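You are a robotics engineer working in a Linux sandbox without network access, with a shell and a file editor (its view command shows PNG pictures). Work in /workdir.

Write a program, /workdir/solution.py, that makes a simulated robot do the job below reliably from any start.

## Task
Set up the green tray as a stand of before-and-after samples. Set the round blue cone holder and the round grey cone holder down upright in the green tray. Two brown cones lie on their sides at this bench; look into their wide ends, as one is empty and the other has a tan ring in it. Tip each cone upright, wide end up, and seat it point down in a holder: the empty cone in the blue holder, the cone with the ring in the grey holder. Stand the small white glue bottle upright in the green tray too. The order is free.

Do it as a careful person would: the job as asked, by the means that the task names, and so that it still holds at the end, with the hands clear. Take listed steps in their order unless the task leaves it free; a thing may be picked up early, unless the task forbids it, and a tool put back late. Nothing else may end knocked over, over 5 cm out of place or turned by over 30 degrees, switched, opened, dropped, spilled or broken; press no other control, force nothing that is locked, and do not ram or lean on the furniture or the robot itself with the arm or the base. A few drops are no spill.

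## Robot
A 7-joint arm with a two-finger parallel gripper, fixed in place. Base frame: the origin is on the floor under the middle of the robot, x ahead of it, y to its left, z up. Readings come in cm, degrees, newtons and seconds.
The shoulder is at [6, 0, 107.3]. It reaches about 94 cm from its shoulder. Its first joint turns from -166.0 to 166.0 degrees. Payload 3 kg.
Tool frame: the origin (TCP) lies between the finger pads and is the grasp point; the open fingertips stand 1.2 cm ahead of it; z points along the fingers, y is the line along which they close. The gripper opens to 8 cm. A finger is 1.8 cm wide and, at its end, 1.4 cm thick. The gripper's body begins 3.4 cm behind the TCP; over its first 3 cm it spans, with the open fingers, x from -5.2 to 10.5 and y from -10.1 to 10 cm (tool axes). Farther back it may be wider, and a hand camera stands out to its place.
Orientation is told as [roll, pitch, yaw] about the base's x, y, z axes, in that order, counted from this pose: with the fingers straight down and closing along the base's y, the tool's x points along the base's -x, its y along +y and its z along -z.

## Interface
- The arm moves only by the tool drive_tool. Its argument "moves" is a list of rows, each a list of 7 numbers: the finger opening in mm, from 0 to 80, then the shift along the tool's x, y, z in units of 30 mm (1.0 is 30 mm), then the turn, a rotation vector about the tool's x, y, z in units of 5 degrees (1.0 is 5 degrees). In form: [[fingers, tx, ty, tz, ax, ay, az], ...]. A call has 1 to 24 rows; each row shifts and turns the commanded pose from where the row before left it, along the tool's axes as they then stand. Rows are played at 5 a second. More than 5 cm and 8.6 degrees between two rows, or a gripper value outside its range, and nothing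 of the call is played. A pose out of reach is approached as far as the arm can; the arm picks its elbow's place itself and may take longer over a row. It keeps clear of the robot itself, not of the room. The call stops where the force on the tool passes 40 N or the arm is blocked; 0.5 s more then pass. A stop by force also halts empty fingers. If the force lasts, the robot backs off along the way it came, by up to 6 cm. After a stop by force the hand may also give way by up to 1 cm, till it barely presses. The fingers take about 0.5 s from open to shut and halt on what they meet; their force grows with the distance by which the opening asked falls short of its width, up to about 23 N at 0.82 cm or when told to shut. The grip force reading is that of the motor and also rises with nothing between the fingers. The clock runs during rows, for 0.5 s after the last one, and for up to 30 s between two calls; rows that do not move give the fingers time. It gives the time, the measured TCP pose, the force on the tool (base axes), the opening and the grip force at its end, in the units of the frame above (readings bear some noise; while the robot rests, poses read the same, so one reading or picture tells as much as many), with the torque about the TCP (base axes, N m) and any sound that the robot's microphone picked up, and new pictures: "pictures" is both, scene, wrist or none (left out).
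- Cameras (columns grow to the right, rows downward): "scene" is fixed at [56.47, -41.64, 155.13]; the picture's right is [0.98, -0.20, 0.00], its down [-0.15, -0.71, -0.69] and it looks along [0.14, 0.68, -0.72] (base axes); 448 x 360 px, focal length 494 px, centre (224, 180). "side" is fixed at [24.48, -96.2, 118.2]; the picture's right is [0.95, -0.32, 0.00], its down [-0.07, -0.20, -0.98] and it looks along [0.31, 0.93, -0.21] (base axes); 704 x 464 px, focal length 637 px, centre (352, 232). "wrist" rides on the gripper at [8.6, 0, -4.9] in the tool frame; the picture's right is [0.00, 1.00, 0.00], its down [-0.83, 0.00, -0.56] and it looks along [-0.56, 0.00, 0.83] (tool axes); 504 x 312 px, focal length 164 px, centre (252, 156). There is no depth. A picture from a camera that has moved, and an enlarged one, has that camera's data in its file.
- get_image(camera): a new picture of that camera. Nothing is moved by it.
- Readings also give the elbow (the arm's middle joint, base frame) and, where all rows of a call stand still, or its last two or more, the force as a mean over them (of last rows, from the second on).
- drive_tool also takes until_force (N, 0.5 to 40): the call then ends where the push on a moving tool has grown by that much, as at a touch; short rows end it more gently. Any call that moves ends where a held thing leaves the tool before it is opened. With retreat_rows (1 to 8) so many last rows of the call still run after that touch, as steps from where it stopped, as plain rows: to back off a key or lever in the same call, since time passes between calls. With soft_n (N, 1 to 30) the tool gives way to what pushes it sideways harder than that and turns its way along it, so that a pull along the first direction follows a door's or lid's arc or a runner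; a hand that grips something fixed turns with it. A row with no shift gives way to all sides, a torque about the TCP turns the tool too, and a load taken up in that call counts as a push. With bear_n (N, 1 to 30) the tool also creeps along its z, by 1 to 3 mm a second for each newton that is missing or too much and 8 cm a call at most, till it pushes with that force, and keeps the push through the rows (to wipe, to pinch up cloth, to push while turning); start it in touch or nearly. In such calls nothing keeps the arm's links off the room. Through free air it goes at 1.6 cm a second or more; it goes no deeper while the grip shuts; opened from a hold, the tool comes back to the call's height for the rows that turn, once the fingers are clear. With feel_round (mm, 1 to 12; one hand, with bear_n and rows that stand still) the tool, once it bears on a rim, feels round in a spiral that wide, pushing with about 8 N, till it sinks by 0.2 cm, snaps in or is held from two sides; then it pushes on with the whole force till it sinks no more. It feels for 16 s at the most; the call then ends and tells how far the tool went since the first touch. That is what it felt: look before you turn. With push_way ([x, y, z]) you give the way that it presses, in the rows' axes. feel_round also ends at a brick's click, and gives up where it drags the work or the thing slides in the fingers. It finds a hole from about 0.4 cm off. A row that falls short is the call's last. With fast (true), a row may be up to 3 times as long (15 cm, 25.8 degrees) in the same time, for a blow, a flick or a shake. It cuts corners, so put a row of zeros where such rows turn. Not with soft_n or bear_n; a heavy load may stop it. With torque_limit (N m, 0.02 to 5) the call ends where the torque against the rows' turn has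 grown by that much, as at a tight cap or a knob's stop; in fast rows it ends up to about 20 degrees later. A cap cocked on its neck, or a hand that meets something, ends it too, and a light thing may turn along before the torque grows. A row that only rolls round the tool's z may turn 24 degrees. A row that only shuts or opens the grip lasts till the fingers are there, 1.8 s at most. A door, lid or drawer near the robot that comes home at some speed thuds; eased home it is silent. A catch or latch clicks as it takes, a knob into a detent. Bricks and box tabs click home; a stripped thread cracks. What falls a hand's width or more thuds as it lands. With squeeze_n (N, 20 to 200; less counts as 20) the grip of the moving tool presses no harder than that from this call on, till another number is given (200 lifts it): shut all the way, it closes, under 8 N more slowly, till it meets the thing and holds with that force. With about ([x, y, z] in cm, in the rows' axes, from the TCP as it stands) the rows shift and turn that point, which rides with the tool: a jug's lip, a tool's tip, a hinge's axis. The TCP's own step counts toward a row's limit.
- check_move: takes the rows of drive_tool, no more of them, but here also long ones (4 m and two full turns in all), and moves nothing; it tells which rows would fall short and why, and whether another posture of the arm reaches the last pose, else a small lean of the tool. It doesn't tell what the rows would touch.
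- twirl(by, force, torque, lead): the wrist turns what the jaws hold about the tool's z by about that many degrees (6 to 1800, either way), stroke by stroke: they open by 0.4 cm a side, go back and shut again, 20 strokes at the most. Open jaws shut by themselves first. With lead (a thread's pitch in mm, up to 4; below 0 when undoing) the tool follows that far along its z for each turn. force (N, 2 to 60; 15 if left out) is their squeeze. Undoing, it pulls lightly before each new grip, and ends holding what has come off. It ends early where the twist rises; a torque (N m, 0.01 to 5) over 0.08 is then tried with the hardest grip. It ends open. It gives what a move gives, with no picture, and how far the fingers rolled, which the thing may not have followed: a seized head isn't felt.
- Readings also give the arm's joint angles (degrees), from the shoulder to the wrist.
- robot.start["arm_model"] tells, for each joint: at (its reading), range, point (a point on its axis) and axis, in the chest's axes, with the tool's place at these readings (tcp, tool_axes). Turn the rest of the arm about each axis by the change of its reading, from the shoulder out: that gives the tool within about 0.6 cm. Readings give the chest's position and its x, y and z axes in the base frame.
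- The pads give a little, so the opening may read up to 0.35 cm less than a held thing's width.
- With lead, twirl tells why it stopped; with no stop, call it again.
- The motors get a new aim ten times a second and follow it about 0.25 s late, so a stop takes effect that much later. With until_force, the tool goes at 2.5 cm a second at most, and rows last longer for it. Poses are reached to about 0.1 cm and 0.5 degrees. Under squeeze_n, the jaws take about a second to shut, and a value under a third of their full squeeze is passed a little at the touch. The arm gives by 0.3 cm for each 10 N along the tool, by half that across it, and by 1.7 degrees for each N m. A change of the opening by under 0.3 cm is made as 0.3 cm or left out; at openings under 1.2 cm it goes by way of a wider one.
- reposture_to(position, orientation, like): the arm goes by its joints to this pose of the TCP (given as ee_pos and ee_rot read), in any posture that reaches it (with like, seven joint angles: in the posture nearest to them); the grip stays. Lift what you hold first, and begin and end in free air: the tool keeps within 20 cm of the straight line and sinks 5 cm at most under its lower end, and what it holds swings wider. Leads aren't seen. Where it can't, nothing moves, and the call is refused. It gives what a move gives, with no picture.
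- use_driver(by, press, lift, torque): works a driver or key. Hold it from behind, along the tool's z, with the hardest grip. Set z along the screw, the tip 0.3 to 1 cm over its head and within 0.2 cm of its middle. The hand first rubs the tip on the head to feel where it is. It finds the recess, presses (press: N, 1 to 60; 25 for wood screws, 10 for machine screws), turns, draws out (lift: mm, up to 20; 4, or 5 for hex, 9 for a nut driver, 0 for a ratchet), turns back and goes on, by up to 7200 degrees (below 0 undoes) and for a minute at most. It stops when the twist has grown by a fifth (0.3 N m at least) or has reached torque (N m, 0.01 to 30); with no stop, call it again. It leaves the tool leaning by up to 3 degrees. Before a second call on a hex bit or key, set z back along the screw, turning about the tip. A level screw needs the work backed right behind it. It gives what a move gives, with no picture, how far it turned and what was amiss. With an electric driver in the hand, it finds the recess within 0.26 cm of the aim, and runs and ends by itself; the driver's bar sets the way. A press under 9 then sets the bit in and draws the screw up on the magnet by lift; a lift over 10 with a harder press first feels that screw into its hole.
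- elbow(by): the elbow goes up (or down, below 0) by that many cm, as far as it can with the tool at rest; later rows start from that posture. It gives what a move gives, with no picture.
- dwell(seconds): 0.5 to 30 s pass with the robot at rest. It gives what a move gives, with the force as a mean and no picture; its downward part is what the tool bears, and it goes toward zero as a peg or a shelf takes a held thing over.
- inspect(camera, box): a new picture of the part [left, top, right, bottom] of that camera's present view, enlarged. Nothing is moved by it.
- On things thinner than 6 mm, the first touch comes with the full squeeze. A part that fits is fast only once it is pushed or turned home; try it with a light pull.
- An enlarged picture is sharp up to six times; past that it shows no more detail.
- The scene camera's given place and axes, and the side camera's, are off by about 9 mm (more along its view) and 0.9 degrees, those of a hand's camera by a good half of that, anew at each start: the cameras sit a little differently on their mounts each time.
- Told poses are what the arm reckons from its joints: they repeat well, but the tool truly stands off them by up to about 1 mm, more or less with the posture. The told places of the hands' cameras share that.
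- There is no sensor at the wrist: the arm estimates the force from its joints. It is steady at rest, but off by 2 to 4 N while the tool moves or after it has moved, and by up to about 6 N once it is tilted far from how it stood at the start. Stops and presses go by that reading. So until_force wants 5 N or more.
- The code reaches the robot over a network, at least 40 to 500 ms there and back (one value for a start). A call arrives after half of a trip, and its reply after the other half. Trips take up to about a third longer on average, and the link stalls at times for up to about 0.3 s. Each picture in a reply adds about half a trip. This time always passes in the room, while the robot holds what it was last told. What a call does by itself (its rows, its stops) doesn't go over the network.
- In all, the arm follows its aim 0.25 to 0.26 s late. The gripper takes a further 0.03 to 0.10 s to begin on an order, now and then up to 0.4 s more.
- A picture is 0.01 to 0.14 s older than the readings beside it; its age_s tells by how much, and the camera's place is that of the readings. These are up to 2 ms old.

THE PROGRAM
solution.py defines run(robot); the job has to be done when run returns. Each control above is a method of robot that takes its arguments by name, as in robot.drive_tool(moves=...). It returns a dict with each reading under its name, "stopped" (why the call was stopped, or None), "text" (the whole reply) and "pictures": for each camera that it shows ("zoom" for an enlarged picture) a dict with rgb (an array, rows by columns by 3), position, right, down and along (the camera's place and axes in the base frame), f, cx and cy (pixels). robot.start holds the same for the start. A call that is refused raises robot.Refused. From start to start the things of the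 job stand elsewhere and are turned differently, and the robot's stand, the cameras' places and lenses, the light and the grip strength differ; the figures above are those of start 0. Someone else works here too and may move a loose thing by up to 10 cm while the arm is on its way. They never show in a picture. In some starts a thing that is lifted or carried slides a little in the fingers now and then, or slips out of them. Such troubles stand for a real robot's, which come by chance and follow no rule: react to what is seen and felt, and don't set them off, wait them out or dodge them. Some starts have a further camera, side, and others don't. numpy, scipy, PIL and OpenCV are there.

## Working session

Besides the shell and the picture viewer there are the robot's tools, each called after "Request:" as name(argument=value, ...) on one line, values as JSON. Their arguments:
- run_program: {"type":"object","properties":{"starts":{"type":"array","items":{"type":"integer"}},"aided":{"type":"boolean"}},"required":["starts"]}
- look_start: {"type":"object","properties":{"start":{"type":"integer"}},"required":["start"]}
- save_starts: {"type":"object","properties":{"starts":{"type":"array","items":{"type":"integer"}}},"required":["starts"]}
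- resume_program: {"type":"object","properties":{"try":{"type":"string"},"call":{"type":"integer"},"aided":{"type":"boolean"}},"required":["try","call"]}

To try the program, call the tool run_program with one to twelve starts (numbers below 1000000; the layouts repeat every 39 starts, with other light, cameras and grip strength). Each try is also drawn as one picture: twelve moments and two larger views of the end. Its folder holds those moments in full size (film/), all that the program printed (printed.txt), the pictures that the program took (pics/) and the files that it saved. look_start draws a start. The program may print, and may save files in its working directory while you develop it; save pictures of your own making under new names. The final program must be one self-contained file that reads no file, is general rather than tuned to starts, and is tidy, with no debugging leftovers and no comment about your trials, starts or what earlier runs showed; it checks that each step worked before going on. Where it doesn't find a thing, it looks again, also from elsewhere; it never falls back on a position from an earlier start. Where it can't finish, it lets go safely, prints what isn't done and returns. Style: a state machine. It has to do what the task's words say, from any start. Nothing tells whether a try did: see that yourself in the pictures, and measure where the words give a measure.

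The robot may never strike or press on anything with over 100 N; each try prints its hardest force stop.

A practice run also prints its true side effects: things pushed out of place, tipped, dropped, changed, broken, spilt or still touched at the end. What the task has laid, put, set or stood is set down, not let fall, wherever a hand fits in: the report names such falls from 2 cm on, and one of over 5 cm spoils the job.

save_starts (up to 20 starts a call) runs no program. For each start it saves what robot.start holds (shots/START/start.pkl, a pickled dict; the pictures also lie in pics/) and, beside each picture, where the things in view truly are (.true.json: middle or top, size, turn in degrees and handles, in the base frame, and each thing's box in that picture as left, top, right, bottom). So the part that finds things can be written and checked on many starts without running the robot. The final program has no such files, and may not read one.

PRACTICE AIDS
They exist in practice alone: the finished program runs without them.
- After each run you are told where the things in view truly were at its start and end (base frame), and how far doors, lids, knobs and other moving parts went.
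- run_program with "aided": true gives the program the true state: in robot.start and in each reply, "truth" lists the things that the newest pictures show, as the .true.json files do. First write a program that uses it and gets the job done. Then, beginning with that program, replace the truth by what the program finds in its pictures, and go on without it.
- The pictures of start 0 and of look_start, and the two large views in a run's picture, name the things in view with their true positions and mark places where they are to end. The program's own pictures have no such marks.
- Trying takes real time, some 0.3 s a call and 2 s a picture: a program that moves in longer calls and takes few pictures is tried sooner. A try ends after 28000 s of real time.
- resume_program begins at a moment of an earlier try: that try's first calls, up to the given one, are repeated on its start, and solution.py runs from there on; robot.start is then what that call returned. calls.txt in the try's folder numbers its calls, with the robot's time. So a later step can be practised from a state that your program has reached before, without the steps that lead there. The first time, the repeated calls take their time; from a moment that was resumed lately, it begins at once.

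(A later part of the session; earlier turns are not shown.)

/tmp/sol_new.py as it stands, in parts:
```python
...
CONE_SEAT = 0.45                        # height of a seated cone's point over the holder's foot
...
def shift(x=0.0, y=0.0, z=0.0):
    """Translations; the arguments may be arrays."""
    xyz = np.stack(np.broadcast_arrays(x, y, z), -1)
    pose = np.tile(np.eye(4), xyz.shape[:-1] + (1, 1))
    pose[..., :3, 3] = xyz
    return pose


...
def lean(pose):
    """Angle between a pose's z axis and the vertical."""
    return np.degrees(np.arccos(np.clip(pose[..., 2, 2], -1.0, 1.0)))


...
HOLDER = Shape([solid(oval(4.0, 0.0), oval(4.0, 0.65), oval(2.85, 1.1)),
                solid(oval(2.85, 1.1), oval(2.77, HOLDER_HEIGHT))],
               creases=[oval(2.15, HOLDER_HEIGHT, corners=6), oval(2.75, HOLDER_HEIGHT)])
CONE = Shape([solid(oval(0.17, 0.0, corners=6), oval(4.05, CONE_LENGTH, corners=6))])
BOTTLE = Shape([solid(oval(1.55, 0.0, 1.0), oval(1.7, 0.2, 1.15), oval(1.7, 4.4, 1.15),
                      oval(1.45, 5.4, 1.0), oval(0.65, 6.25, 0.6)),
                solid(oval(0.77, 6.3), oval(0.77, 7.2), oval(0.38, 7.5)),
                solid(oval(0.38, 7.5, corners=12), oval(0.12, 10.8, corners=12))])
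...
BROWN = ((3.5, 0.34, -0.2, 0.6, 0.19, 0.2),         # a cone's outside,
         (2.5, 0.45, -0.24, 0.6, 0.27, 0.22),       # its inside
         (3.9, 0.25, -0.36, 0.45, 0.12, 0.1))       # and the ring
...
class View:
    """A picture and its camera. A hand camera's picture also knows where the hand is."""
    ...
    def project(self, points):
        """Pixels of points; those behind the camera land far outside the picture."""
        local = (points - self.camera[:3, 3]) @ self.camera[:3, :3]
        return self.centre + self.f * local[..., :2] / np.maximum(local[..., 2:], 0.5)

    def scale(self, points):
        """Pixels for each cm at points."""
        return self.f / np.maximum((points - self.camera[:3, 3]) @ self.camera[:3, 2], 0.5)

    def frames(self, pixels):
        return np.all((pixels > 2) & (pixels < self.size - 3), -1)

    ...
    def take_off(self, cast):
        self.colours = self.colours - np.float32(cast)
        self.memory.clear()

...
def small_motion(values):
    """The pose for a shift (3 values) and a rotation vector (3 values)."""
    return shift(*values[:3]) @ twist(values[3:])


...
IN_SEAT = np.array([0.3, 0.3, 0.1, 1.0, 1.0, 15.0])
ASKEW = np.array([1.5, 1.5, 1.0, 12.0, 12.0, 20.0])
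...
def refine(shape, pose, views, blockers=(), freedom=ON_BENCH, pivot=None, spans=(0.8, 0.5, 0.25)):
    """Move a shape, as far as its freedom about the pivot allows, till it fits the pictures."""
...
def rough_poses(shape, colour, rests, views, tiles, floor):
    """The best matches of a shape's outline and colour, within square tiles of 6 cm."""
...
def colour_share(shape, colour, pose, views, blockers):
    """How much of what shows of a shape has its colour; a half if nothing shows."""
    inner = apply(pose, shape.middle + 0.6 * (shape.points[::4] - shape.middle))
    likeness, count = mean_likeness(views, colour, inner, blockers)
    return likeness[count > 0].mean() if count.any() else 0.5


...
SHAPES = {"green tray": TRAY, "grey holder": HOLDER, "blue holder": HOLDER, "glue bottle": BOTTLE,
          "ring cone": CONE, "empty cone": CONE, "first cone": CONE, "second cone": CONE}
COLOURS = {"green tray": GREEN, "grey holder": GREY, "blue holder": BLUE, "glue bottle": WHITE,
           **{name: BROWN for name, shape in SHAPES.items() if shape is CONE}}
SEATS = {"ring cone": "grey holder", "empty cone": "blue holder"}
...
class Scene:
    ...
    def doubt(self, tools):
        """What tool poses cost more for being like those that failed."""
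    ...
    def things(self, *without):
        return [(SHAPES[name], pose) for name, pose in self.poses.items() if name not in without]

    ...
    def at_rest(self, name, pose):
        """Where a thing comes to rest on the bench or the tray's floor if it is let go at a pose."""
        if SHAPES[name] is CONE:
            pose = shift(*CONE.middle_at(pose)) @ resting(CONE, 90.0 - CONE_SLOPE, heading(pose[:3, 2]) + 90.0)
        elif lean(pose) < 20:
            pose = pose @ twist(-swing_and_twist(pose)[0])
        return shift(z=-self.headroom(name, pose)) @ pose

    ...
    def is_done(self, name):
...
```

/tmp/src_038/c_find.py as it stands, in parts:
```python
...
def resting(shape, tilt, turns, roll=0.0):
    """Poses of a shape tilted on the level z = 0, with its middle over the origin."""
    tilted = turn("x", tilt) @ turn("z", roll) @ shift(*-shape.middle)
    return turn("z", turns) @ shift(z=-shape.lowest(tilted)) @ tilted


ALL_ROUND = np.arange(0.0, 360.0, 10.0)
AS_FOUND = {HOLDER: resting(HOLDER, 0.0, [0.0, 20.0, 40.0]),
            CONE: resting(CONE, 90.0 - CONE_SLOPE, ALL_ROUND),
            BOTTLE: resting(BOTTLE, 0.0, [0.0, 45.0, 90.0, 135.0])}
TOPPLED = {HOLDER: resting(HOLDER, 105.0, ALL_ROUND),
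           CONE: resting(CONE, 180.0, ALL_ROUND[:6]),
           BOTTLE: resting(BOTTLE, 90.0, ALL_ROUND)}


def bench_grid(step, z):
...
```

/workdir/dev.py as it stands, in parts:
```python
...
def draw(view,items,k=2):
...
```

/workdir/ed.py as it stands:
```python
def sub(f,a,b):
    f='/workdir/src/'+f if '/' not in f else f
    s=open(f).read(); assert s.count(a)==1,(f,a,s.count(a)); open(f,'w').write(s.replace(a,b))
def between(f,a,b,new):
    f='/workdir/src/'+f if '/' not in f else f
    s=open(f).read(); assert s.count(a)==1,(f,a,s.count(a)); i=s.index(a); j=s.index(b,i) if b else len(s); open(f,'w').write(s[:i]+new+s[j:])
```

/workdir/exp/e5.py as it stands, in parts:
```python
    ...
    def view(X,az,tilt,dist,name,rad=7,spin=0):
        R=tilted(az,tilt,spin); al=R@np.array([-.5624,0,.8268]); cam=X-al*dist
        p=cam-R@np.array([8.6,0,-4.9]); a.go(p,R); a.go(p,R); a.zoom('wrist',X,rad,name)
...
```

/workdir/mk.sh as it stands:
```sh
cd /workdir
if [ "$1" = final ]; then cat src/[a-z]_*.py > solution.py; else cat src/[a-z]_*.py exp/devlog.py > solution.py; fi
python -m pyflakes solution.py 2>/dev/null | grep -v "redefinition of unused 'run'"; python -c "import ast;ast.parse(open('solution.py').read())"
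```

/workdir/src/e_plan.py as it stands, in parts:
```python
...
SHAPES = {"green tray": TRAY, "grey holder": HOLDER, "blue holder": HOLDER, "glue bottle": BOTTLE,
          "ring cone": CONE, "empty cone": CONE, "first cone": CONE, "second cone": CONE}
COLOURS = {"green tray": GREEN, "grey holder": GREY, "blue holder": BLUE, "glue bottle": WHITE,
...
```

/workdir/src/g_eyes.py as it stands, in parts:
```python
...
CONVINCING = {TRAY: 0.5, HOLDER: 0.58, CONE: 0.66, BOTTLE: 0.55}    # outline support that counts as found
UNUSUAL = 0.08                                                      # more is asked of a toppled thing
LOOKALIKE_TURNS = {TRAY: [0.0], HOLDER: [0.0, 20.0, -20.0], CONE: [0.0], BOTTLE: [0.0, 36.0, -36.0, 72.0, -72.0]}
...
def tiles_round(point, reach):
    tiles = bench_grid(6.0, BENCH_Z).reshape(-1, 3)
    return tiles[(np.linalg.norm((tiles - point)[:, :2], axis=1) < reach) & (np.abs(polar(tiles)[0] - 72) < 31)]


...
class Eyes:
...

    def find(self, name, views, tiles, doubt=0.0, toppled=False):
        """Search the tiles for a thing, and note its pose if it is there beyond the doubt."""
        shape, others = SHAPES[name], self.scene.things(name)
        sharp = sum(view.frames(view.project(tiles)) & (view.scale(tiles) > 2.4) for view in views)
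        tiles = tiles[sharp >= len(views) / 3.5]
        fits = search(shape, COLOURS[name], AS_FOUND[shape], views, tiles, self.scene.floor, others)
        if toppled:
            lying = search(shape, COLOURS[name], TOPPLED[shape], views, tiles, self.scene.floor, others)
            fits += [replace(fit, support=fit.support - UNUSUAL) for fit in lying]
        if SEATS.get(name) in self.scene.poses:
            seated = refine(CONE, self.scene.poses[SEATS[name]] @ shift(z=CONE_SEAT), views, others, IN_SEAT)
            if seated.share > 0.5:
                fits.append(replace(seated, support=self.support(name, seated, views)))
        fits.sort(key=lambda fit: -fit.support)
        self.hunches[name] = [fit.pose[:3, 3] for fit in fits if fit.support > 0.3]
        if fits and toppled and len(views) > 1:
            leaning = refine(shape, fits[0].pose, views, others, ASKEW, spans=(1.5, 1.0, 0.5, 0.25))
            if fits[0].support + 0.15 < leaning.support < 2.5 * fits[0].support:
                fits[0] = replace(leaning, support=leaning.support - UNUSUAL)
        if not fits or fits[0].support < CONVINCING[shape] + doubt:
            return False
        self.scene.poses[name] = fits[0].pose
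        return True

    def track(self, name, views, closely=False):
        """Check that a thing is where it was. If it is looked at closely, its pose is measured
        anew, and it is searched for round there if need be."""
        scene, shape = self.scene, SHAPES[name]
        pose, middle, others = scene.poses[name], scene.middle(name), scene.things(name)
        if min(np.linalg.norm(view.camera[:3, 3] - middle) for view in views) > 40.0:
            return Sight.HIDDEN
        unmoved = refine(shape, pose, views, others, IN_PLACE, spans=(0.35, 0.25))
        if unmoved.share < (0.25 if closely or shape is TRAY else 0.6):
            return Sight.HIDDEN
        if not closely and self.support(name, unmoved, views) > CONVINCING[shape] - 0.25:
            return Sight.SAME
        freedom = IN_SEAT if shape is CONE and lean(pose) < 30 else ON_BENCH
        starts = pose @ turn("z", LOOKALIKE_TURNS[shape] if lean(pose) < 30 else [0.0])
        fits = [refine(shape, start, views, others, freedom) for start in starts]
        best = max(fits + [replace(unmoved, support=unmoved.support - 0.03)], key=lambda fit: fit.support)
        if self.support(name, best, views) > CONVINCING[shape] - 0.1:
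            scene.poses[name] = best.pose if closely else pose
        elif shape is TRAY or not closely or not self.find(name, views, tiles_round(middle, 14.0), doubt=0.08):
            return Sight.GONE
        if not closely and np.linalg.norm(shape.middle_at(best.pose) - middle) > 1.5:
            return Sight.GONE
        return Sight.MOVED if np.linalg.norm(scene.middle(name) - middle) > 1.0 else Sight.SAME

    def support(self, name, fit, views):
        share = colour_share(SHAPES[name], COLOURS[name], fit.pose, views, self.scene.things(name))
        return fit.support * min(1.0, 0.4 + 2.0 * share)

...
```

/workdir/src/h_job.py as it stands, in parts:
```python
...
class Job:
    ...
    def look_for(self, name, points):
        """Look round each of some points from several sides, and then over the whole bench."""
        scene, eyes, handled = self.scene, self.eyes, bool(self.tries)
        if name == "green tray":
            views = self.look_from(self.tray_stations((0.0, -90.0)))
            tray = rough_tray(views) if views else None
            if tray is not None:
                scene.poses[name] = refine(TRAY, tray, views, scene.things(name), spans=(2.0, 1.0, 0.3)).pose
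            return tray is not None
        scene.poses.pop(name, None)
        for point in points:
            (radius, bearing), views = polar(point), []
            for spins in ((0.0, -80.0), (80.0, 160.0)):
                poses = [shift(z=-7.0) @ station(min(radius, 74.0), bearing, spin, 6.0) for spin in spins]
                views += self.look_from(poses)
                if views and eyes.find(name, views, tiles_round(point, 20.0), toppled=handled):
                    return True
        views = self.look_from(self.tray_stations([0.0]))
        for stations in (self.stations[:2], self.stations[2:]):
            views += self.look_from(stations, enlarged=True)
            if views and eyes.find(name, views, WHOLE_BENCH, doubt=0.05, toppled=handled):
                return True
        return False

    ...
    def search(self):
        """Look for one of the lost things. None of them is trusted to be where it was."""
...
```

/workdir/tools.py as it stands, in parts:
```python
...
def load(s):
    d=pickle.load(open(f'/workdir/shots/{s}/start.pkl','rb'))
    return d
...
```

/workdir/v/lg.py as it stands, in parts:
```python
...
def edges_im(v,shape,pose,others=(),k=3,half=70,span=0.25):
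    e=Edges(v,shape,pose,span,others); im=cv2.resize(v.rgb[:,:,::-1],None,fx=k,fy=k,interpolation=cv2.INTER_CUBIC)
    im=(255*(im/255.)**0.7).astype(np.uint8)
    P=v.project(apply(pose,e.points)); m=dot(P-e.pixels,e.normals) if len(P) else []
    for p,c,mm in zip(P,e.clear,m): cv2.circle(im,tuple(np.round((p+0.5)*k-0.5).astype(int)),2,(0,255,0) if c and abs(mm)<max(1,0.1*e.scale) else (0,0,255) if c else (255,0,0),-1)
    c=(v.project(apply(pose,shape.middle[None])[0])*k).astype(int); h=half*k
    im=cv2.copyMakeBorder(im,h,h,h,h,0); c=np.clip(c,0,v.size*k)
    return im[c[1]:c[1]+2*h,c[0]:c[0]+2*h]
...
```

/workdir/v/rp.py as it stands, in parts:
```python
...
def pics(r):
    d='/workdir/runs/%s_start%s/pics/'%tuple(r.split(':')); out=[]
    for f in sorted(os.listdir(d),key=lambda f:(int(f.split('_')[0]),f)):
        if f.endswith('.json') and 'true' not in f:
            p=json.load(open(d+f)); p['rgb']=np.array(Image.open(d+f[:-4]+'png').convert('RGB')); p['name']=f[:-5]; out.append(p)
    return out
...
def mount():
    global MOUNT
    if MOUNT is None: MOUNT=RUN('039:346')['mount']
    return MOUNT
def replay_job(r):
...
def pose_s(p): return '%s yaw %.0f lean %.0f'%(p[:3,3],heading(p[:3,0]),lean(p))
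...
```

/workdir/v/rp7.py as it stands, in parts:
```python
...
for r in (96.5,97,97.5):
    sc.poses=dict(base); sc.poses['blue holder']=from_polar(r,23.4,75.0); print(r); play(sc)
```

```bash
cd /workdir && python - <<'E'
from ed import *
sub('c_find.py','''           BOTTLE: resting(BOTTLE, 90.0, ALL_ROUND)}
''','''           BOTTLE: resting(BOTTLE, 90.0, ALL_ROUND)}
SEATED = shift(z=CONE_SEAT) @ resting(CONE, 0.0, ALL_ROUND[:6])
''')
between('g_eyes.py','''    def find(self, name, views, tiles,''','''    def track(''','''    def find(self, name, views, tiles, doubt=0.0, disturbed=False):
        """Search the tiles for a thing, and note its pose if it is there beyond the doubt. A disturbed
        thing may have toppled or be leaning, and a cone may have been pushed aside in its holder."""
        scene, shape, holder = self.scene, SHAPES[name], SEATS.get(name)
        others = scene.things(name)
        sharp = sum(view.frames(view.project(tiles)) & (view.scale(tiles) > 2.4) for view in views)
        tiles = tiles[sharp >= len(views) / 3.5]

        def matches(rests, blockers, handicap):
            return [replace(fit, support=fit.support - handicap)
                    for fit in search(shape, COLOURS[name], rests, views, tiles, scene.floor, blockers)]

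        fits = matches(AS_FOUND[shape], others, 0.0)
        if disturbed:
            fits += matches(TOPPLED[shape], others, UNUSUAL)
            fits += matches(SEATED, scene.things(name, holder), UNUSUAL) if holder else []
        if holder in scene.poses:
            seated = refine(CONE, scene.poses[holder] @ shift(z=CONE_SEAT), views, others, IN_SEAT)
            if seated.share > 0.5:
                fits.append(replace(seated, support=self.support(name, seated, views)))
        fits.sort(key=lambda fit: -fit.support)
        self.hunches[name] = [fit.pose[:3, 3] for fit in fits if fit.support > 0.3]
        if fits and disturbed and len(views) > 1:
            leaning = refine(shape, fits[0].pose, views, others, ASKEW, spans=(1.5, 1.0, 0.5, 0.25))
            if fits[0].support + 0.15 < leaning.support < 2.5 * fits[0].support:
                fits[0] = replace(leaning, support=leaning.support - UNUSUAL)
        if not fits or fits[0].support < CONVINCING[shape] + doubt:
            return False
        scene.poses[name] = fits[0].pose
        if holder and lean(fits[0].pose) < 0.1 and not scene.is_done(name):
            scene.poses[holder] = fits[0].pose @ shift(z=-CONE_SEAT)
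        return True

''')
sub('h_job.py','tiles_round(point, 20.0), toppled=handled)','tiles_round(point, 20.0), disturbed=handled)')
sub('h_job.py','doubt=0.05, toppled=handled)','doubt=0.05, disturbed=handled)')
sub('g_eyes.py','UNUSUAL = 0.08                                                      # more is asked of a toppled thing','UNUSUAL = 0.08                                                      # more is asked of a disturbed thing')
E
bash mk.sh; cat runs/038_start343/printed.txt; ls runs/038_start343/pics | grep png | tr '\n' ' '; cat v/rp4.py 2>/dev/null
```

```text
The ring cone is not to be found.
The grey holder is not to be found.
The ring cone is not to be found.
Not in place: grey holder, ring cone, glue bottle
000_scene.png 000_side.png 000_wrist.png 004_wrist.png 007_wrist.png 011_wrist.png 014_wrist.png 015_zoom.png 019_wrist.png 020_zoom.png 027_wrist.png 031_wrist.png 035_wrist.png 038_wrist.png 044_wrist.png 048_wrist.png 054_wrist.png 058_wrist.png 060_wrist.png 066_wrist.png 070_wrist.png 076_wrist.png 080_wrist.png 082_wrist.png 087_wrist.png 089_wrist.png 095_wrist.png 099_wrist.png 106_wrist.png 110_wrist.png 115_wrist.png 119_wrist.png 122_wrist.png 126_wrist.png 128_wrist.png 133_wrist.png 137_wrist.png 140_wrist.png 148_wrist.png 154_wrist.png 160_wrist.png 163_wrist.png 169_wrist.png 171_wrist.png 176_wrist.png 180_wrist.png 185_wrist.png 188_wrist.png 192_wrist.png 197_wrist.png 200_wrist.png 206_wrist.png 209_wrist.png 210_zoom.png 213_wrist.png 214_zoom.png 218_wrist.png 219_zoom.png 224_wrist.png 225_zoom.png 228_wrist.png 229_zoom.png 233_wrist.png 236_wrist.png 239_wrist.png 242_wrist.png 248_wrist.png 251_wrist.png 257_wrist.png 260_wrist.png 261_zoom.png 264_wrist.png 265_zoom.png 269_wrist.png 270_zoom.png 275_wrist.png 276_zoom.png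 279_wrist.png 280_zoom.png 284_wrist.png 287_wrist.png 292_wrist.png 295_wrist.png 301_wrist.png 304_wrist.png 305_zoom.png 308_wrist.png 309_zoom.png 312_wrist.png 313_zoom.png 319_wrist.png 320_zoom.png 323_wrist.png 324_zoom.png 327_wrist.png 330_wrist.png 331_zoom.png 334_wrist.png 335_zoom.png from rp import *
import pickle
sc,err,cast=pickle.load(open('rp3.pkl','rb'))
P={p['name']:p for p in pics('038:343')}
names=[n for n in P if 76<=int(n.split('_')[0])<=175]
sc.poses['grey holder']=shift(53.97,27.76,75.4)
ims=[]
for n in names:
    v=View(P[n],mount()); T=v.tool; print(n,T[:3,3],'tilt %.0f to %.0f'%(180-lean(T),wrap(heading(T[:3,2])-polar(T[:3,3])[1])),end=' | ')
for n in ['076','119','122','126','133','137','140']+[x[:3] for x in names if int(x[:3])>140][:5]:
    v=View(P[n+'_wrist'],mount()); v.camera=v.told@small_motion(err)
    im=draw(v,[(TRAY,sc.poses['green tray']),(HOLDER,sc.poses['grey holder'])],k=1); cv2.putText(im,n,(5,20),0,0.7,(255,255,255),2); ims.append(cv2.resize(im,None,fx=0.8,fy=0.8))
cv2.imwrite('a.png',np.vstack([np.hstack(ims[k:k+3]) for k in range(0,12,3)]))
```

```bash
cd /workdir/v && cat > rp8.py <<'E'
from rp import *
import pickle
sc,err,cast=pickle.load(open('rp3.pkl','rb'))
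job=replay_job('038:343'); job.scene.poses.update(sc.poses); job.scene.furniture=sc.furniture; sc=job.scene
P={p['name']:p for p in pics('038:343')}
sc.poses['grey holder']=shift(53.97,27.76,75.4); sc.poses.pop('ring cone')
sc.poses.pop('blue holder'); sc.poses.pop('empty cone')
def V(n):
    v=View(P[n+'_wrist'],mount()); v.camera=v.told@small_motion(err); v.take_off(cast); return v
views=[V('160'),V('163')]
print(job.eyes.find('ring cone',views,tiles_round(np.array([53.97,27.76,80]),20),disturbed=True))
for n,p in sc.poses.items(): print(n,pose_s(p))
cv2.imwrite('a.png',np.hstack([draw(v,sc.things(),k=1.5) for v in views]))
E
export OMP_NUM_THREADS=1 OPENBLAS_NUM_THREADS=1; python rp8.py
```

```text
False
green tray [55.78 37.52 75.  ] yaw 135 lean 0
grey holder [53.97 27.76 75.4 ] yaw 0 lean 0
glue bottle [99.37  5.78 75.  ] yaw 122 lean 0
```

View /workdir/v/a.png

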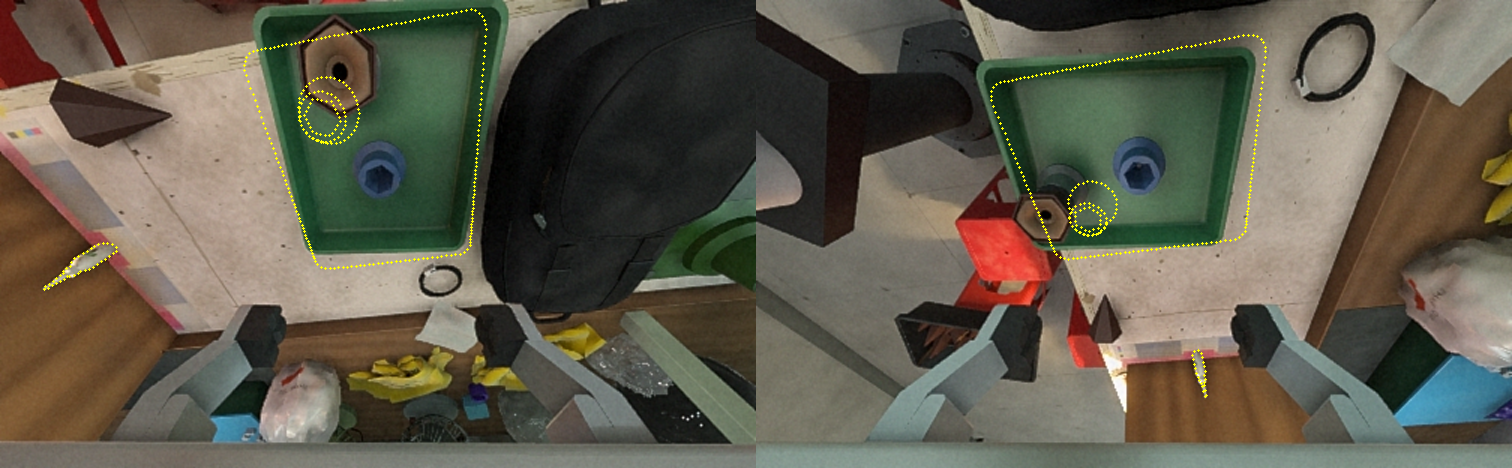

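```bash
cd /workdir/v && cat >> rp8.py <<'E'
tiles=tiles_round(np.array([53.97,27.76,80]),20)
print(len(tiles),sum(view.frames(view.project(tiles)) & (view.scale(tiles) > 2.4) for view in views))
for p in rough_poses(CONE,BROWN,SEATED,views,tiles,sc.floor)[:6]:
    f=refine(CONE,p,views,sc.things('grey holder')); print(pose_s(p),'|',pose_s(f.pose),f.support,f.share,f.count,colour_share(CONE,BROWN,f.pose,views,[]))
for f in search(CONE,BROWN,SEATED,views,tiles,sc.floor,sc.things('grey holder')): print(pose_s(f.pose),f.support,f.share)
E
export OMP_NUM_THREADS=1 OPENBLAS_NUM_THREADS=1; python rp8.py
```

```text
False
green tray [55.78 37.52 75.  ] yaw 135 lean 0
grey holder [53.97 27.76 75.4 ] yaw 0 lean 0
glue bottle [99.37  5.78 75.  ] yaw 122 lean 0
33 [1 2 2 1 1 2 2 2 2 2 1 2 2 2 2 2 2 2 2 2 2 2 2 2 2 2 2 2 2 2 2 2 2]
[48.6  27.4  75.85] yaw 30 lean 0 | [48.47 27.42 75.85] yaw 35 lean 0 0.5925925925925926 1.0 81 0.9153710403774358
[48.6  27.4  75.85] yaw 40 lean 0 | [48.47 27.42 75.85] yaw 35 lean 0 0.6049382716049383 1.0 81 0.9153160769728166
[49.   27.4  75.85] yaw 30 lean 0 | [48.48 27.42 75.85] yaw 36 lean 0 0.5802469135802469 1.0 81 0.9148495563223392
[49.   27.   75.85] yaw 40 lean 0 | [48.47 27.42 75.85] yaw 36 lean 0 0.5802469135802469 1.0 81 0.9149258404592925
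[48.6  27.8  75.85] yaw 20 lean 0 | [48.48 27.42 75.85] yaw 35 lean 0 0.5432098765432098 1.0 81 0.9148425840878789
[48.6  27.8  75.85] yaw 50 lean 0 | [48.48 27.42 75.85] yaw 36 lean 0 0.6172839506172839 1.0 81 0.9148741541784021
[48.47 27.42 75.85] yaw 35 lean 0 0.6049382716049383 1.0
[66.76 11.61 75.45] yaw 45 lean 0 0.4722222222222222 1.0
[56.55 12.3  75.45] yaw 38 lean 0 0.3225806451612903 0.8076923076923077
[41.38 26.96 75.45] yaw 20 lean 0 0.1817068671033751 0.8888888888888888
```

```bash
cd /workdir && python - <<'E'
from ed import *
between('g_eyes.py','''        def matches(rests, blockers, handicap):''','''        fits.sort(key''','''        def matches(rests, blockers):
            return search(shape, COLOURS[name], rests, views, tiles, scene.floor, blockers)

        fits = matches(AS_FOUND[shape], others)
        seats = [scene.poses[holder]] if holder in scene.poses else []
        if disturbed:
            fits += [replace(fit, support=fit.support - UNUSUAL) for fit in matches(TOPPLED[shape], others)]
        if disturbed and holder:
            seats += [scene.at_rest(holder, fit.pose) for fit in matches(SEATED, scene.things(name, holder))[:1]]
        for seat in seats:
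            blockers = [*scene.things(name, holder), (HOLDER, seat)]
            seated = refine(CONE, seat @ shift(z=CONE_SEAT), views, blockers, IN_SEAT)
            if seated.share > 0.5:
                fits.append(replace(seated, support=self.support(name, seated, views)))
''')
sub('g_eyes.py','''        if holder and lean(fits[0].pose) < 0.1 and not scene.is_done(name):
            scene.poses[holder] = fits[0].pose @ shift(z=-CONE_SEAT)
''','''        if holder and lean(fits[0].pose) < 7 and not scene.is_done(name):
            scene.poses[holder] = scene.at_rest(holder, fits[0].pose)
''')
E
bash mk.sh; cd v; cat >> rp8.py <<'E'
for f in search(CONE,BROWN,SEATED,views,tiles,sc.floor,sc.things('grey holder','ring cone'))[:2]:
    seat=sc.at_rest('grey holder',f.pose); g=refine(CONE,seat@shift(z=CONE_SEAT),views,[*sc.things('grey holder','ring cone'),(HOLDER,seat)],IN_SEAT); print(pose_s(g.pose),g.support,g.share)
cv2.imwrite('a.png',np.hstack([edges_im(v,CONE,sc.poses.get('ring cone',search(CONE,BROWN,SEATED,views,tiles,sc.floor,[])[0].pose),k=4) for v in views]))
E
export OMP_NUM_THREADS=1 OPENBLAS_NUM_THREADS=1; python rp8.py
```

```text
True
green tray [55.78 37.52 75.  ] yaw 135 lean 0
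grey holder [48.47 27.43 75.4 ] yaw 36 lean 0
glue bottle [99.37  5.78 75.  ] yaw 122 lean 0
ring cone [48.47 27.43 75.81] yaw 36 lean 0
33 [1 2 2 1 1 2 2 2 2 2 1 2 2 2 2 2 2 2 2 2 2 2 2 2 2 2 2 2 2 2 2 2 2]
[48.6  27.4  75.85] yaw 30 lean 0 | [48.6  27.4  75.85] yaw 30 lean 0 0.0 0.0 0 0.9256378238714194
[48.6  27.4  75.85] yaw 40 lean 0 | [48.6  27.4  75.85] yaw 40 lean 0 0.0 0.0 0 0.9162342831303801
[49.   27.4  75.85] yaw 30 lean 0 | [48.8  27.18 75.85] yaw 29 lean 0 0.3 0.2903225806451613 20 0.9116686246817625
[49.   27.   75.85] yaw 40 lean 0 | [48.6  26.67 75.85] yaw 39 lean 0 0.5714285714285714 0.2857142857142857 21 0.8912961068032663
[48.6  27.8  75.85] yaw 20 lean 0 | [48.52 27.83 75.85] yaw 31 lean 0 0.2903225806451613 0.40625 31 0.8992299128182327
[48.6  27.8  75.85] yaw 50 lean 0 | [48.41 27.58 75.85] yaw 41 lean 0 0.4666666666666667 0.25 15 0.9171617687502994
[66.76 11.61 75.45] yaw 45 lean 0 0.4722222222222222 1.0
[56.55 12.3  75.45] yaw 38 lean 0 0.3225806451612903 0.8076923076923077
[41.28 26.9  75.45] yaw 18 lean 0 0.17876653119340893 0.7777777777777778
[50.38 24.36 75.85] yaw 9 lean 0 0.0014865326833831609 0.64
[48.47 27.43 75.81] yaw 36 lean 0 0.6891891891891891 1.0
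[66.69 11.58 75.44] yaw 48 lean 0 0.36538461538461536 0.7142857142857143
```

```bash
cd /workdir && rm -rf /tmp/src_040 && cp -r src /tmp/src_040 && bash mk.sh && grep -n "MOST_STEPS, MOST" solution.py
```

```text
1476:MOST_STEPS, MOST_TRIES = 150, 8
```

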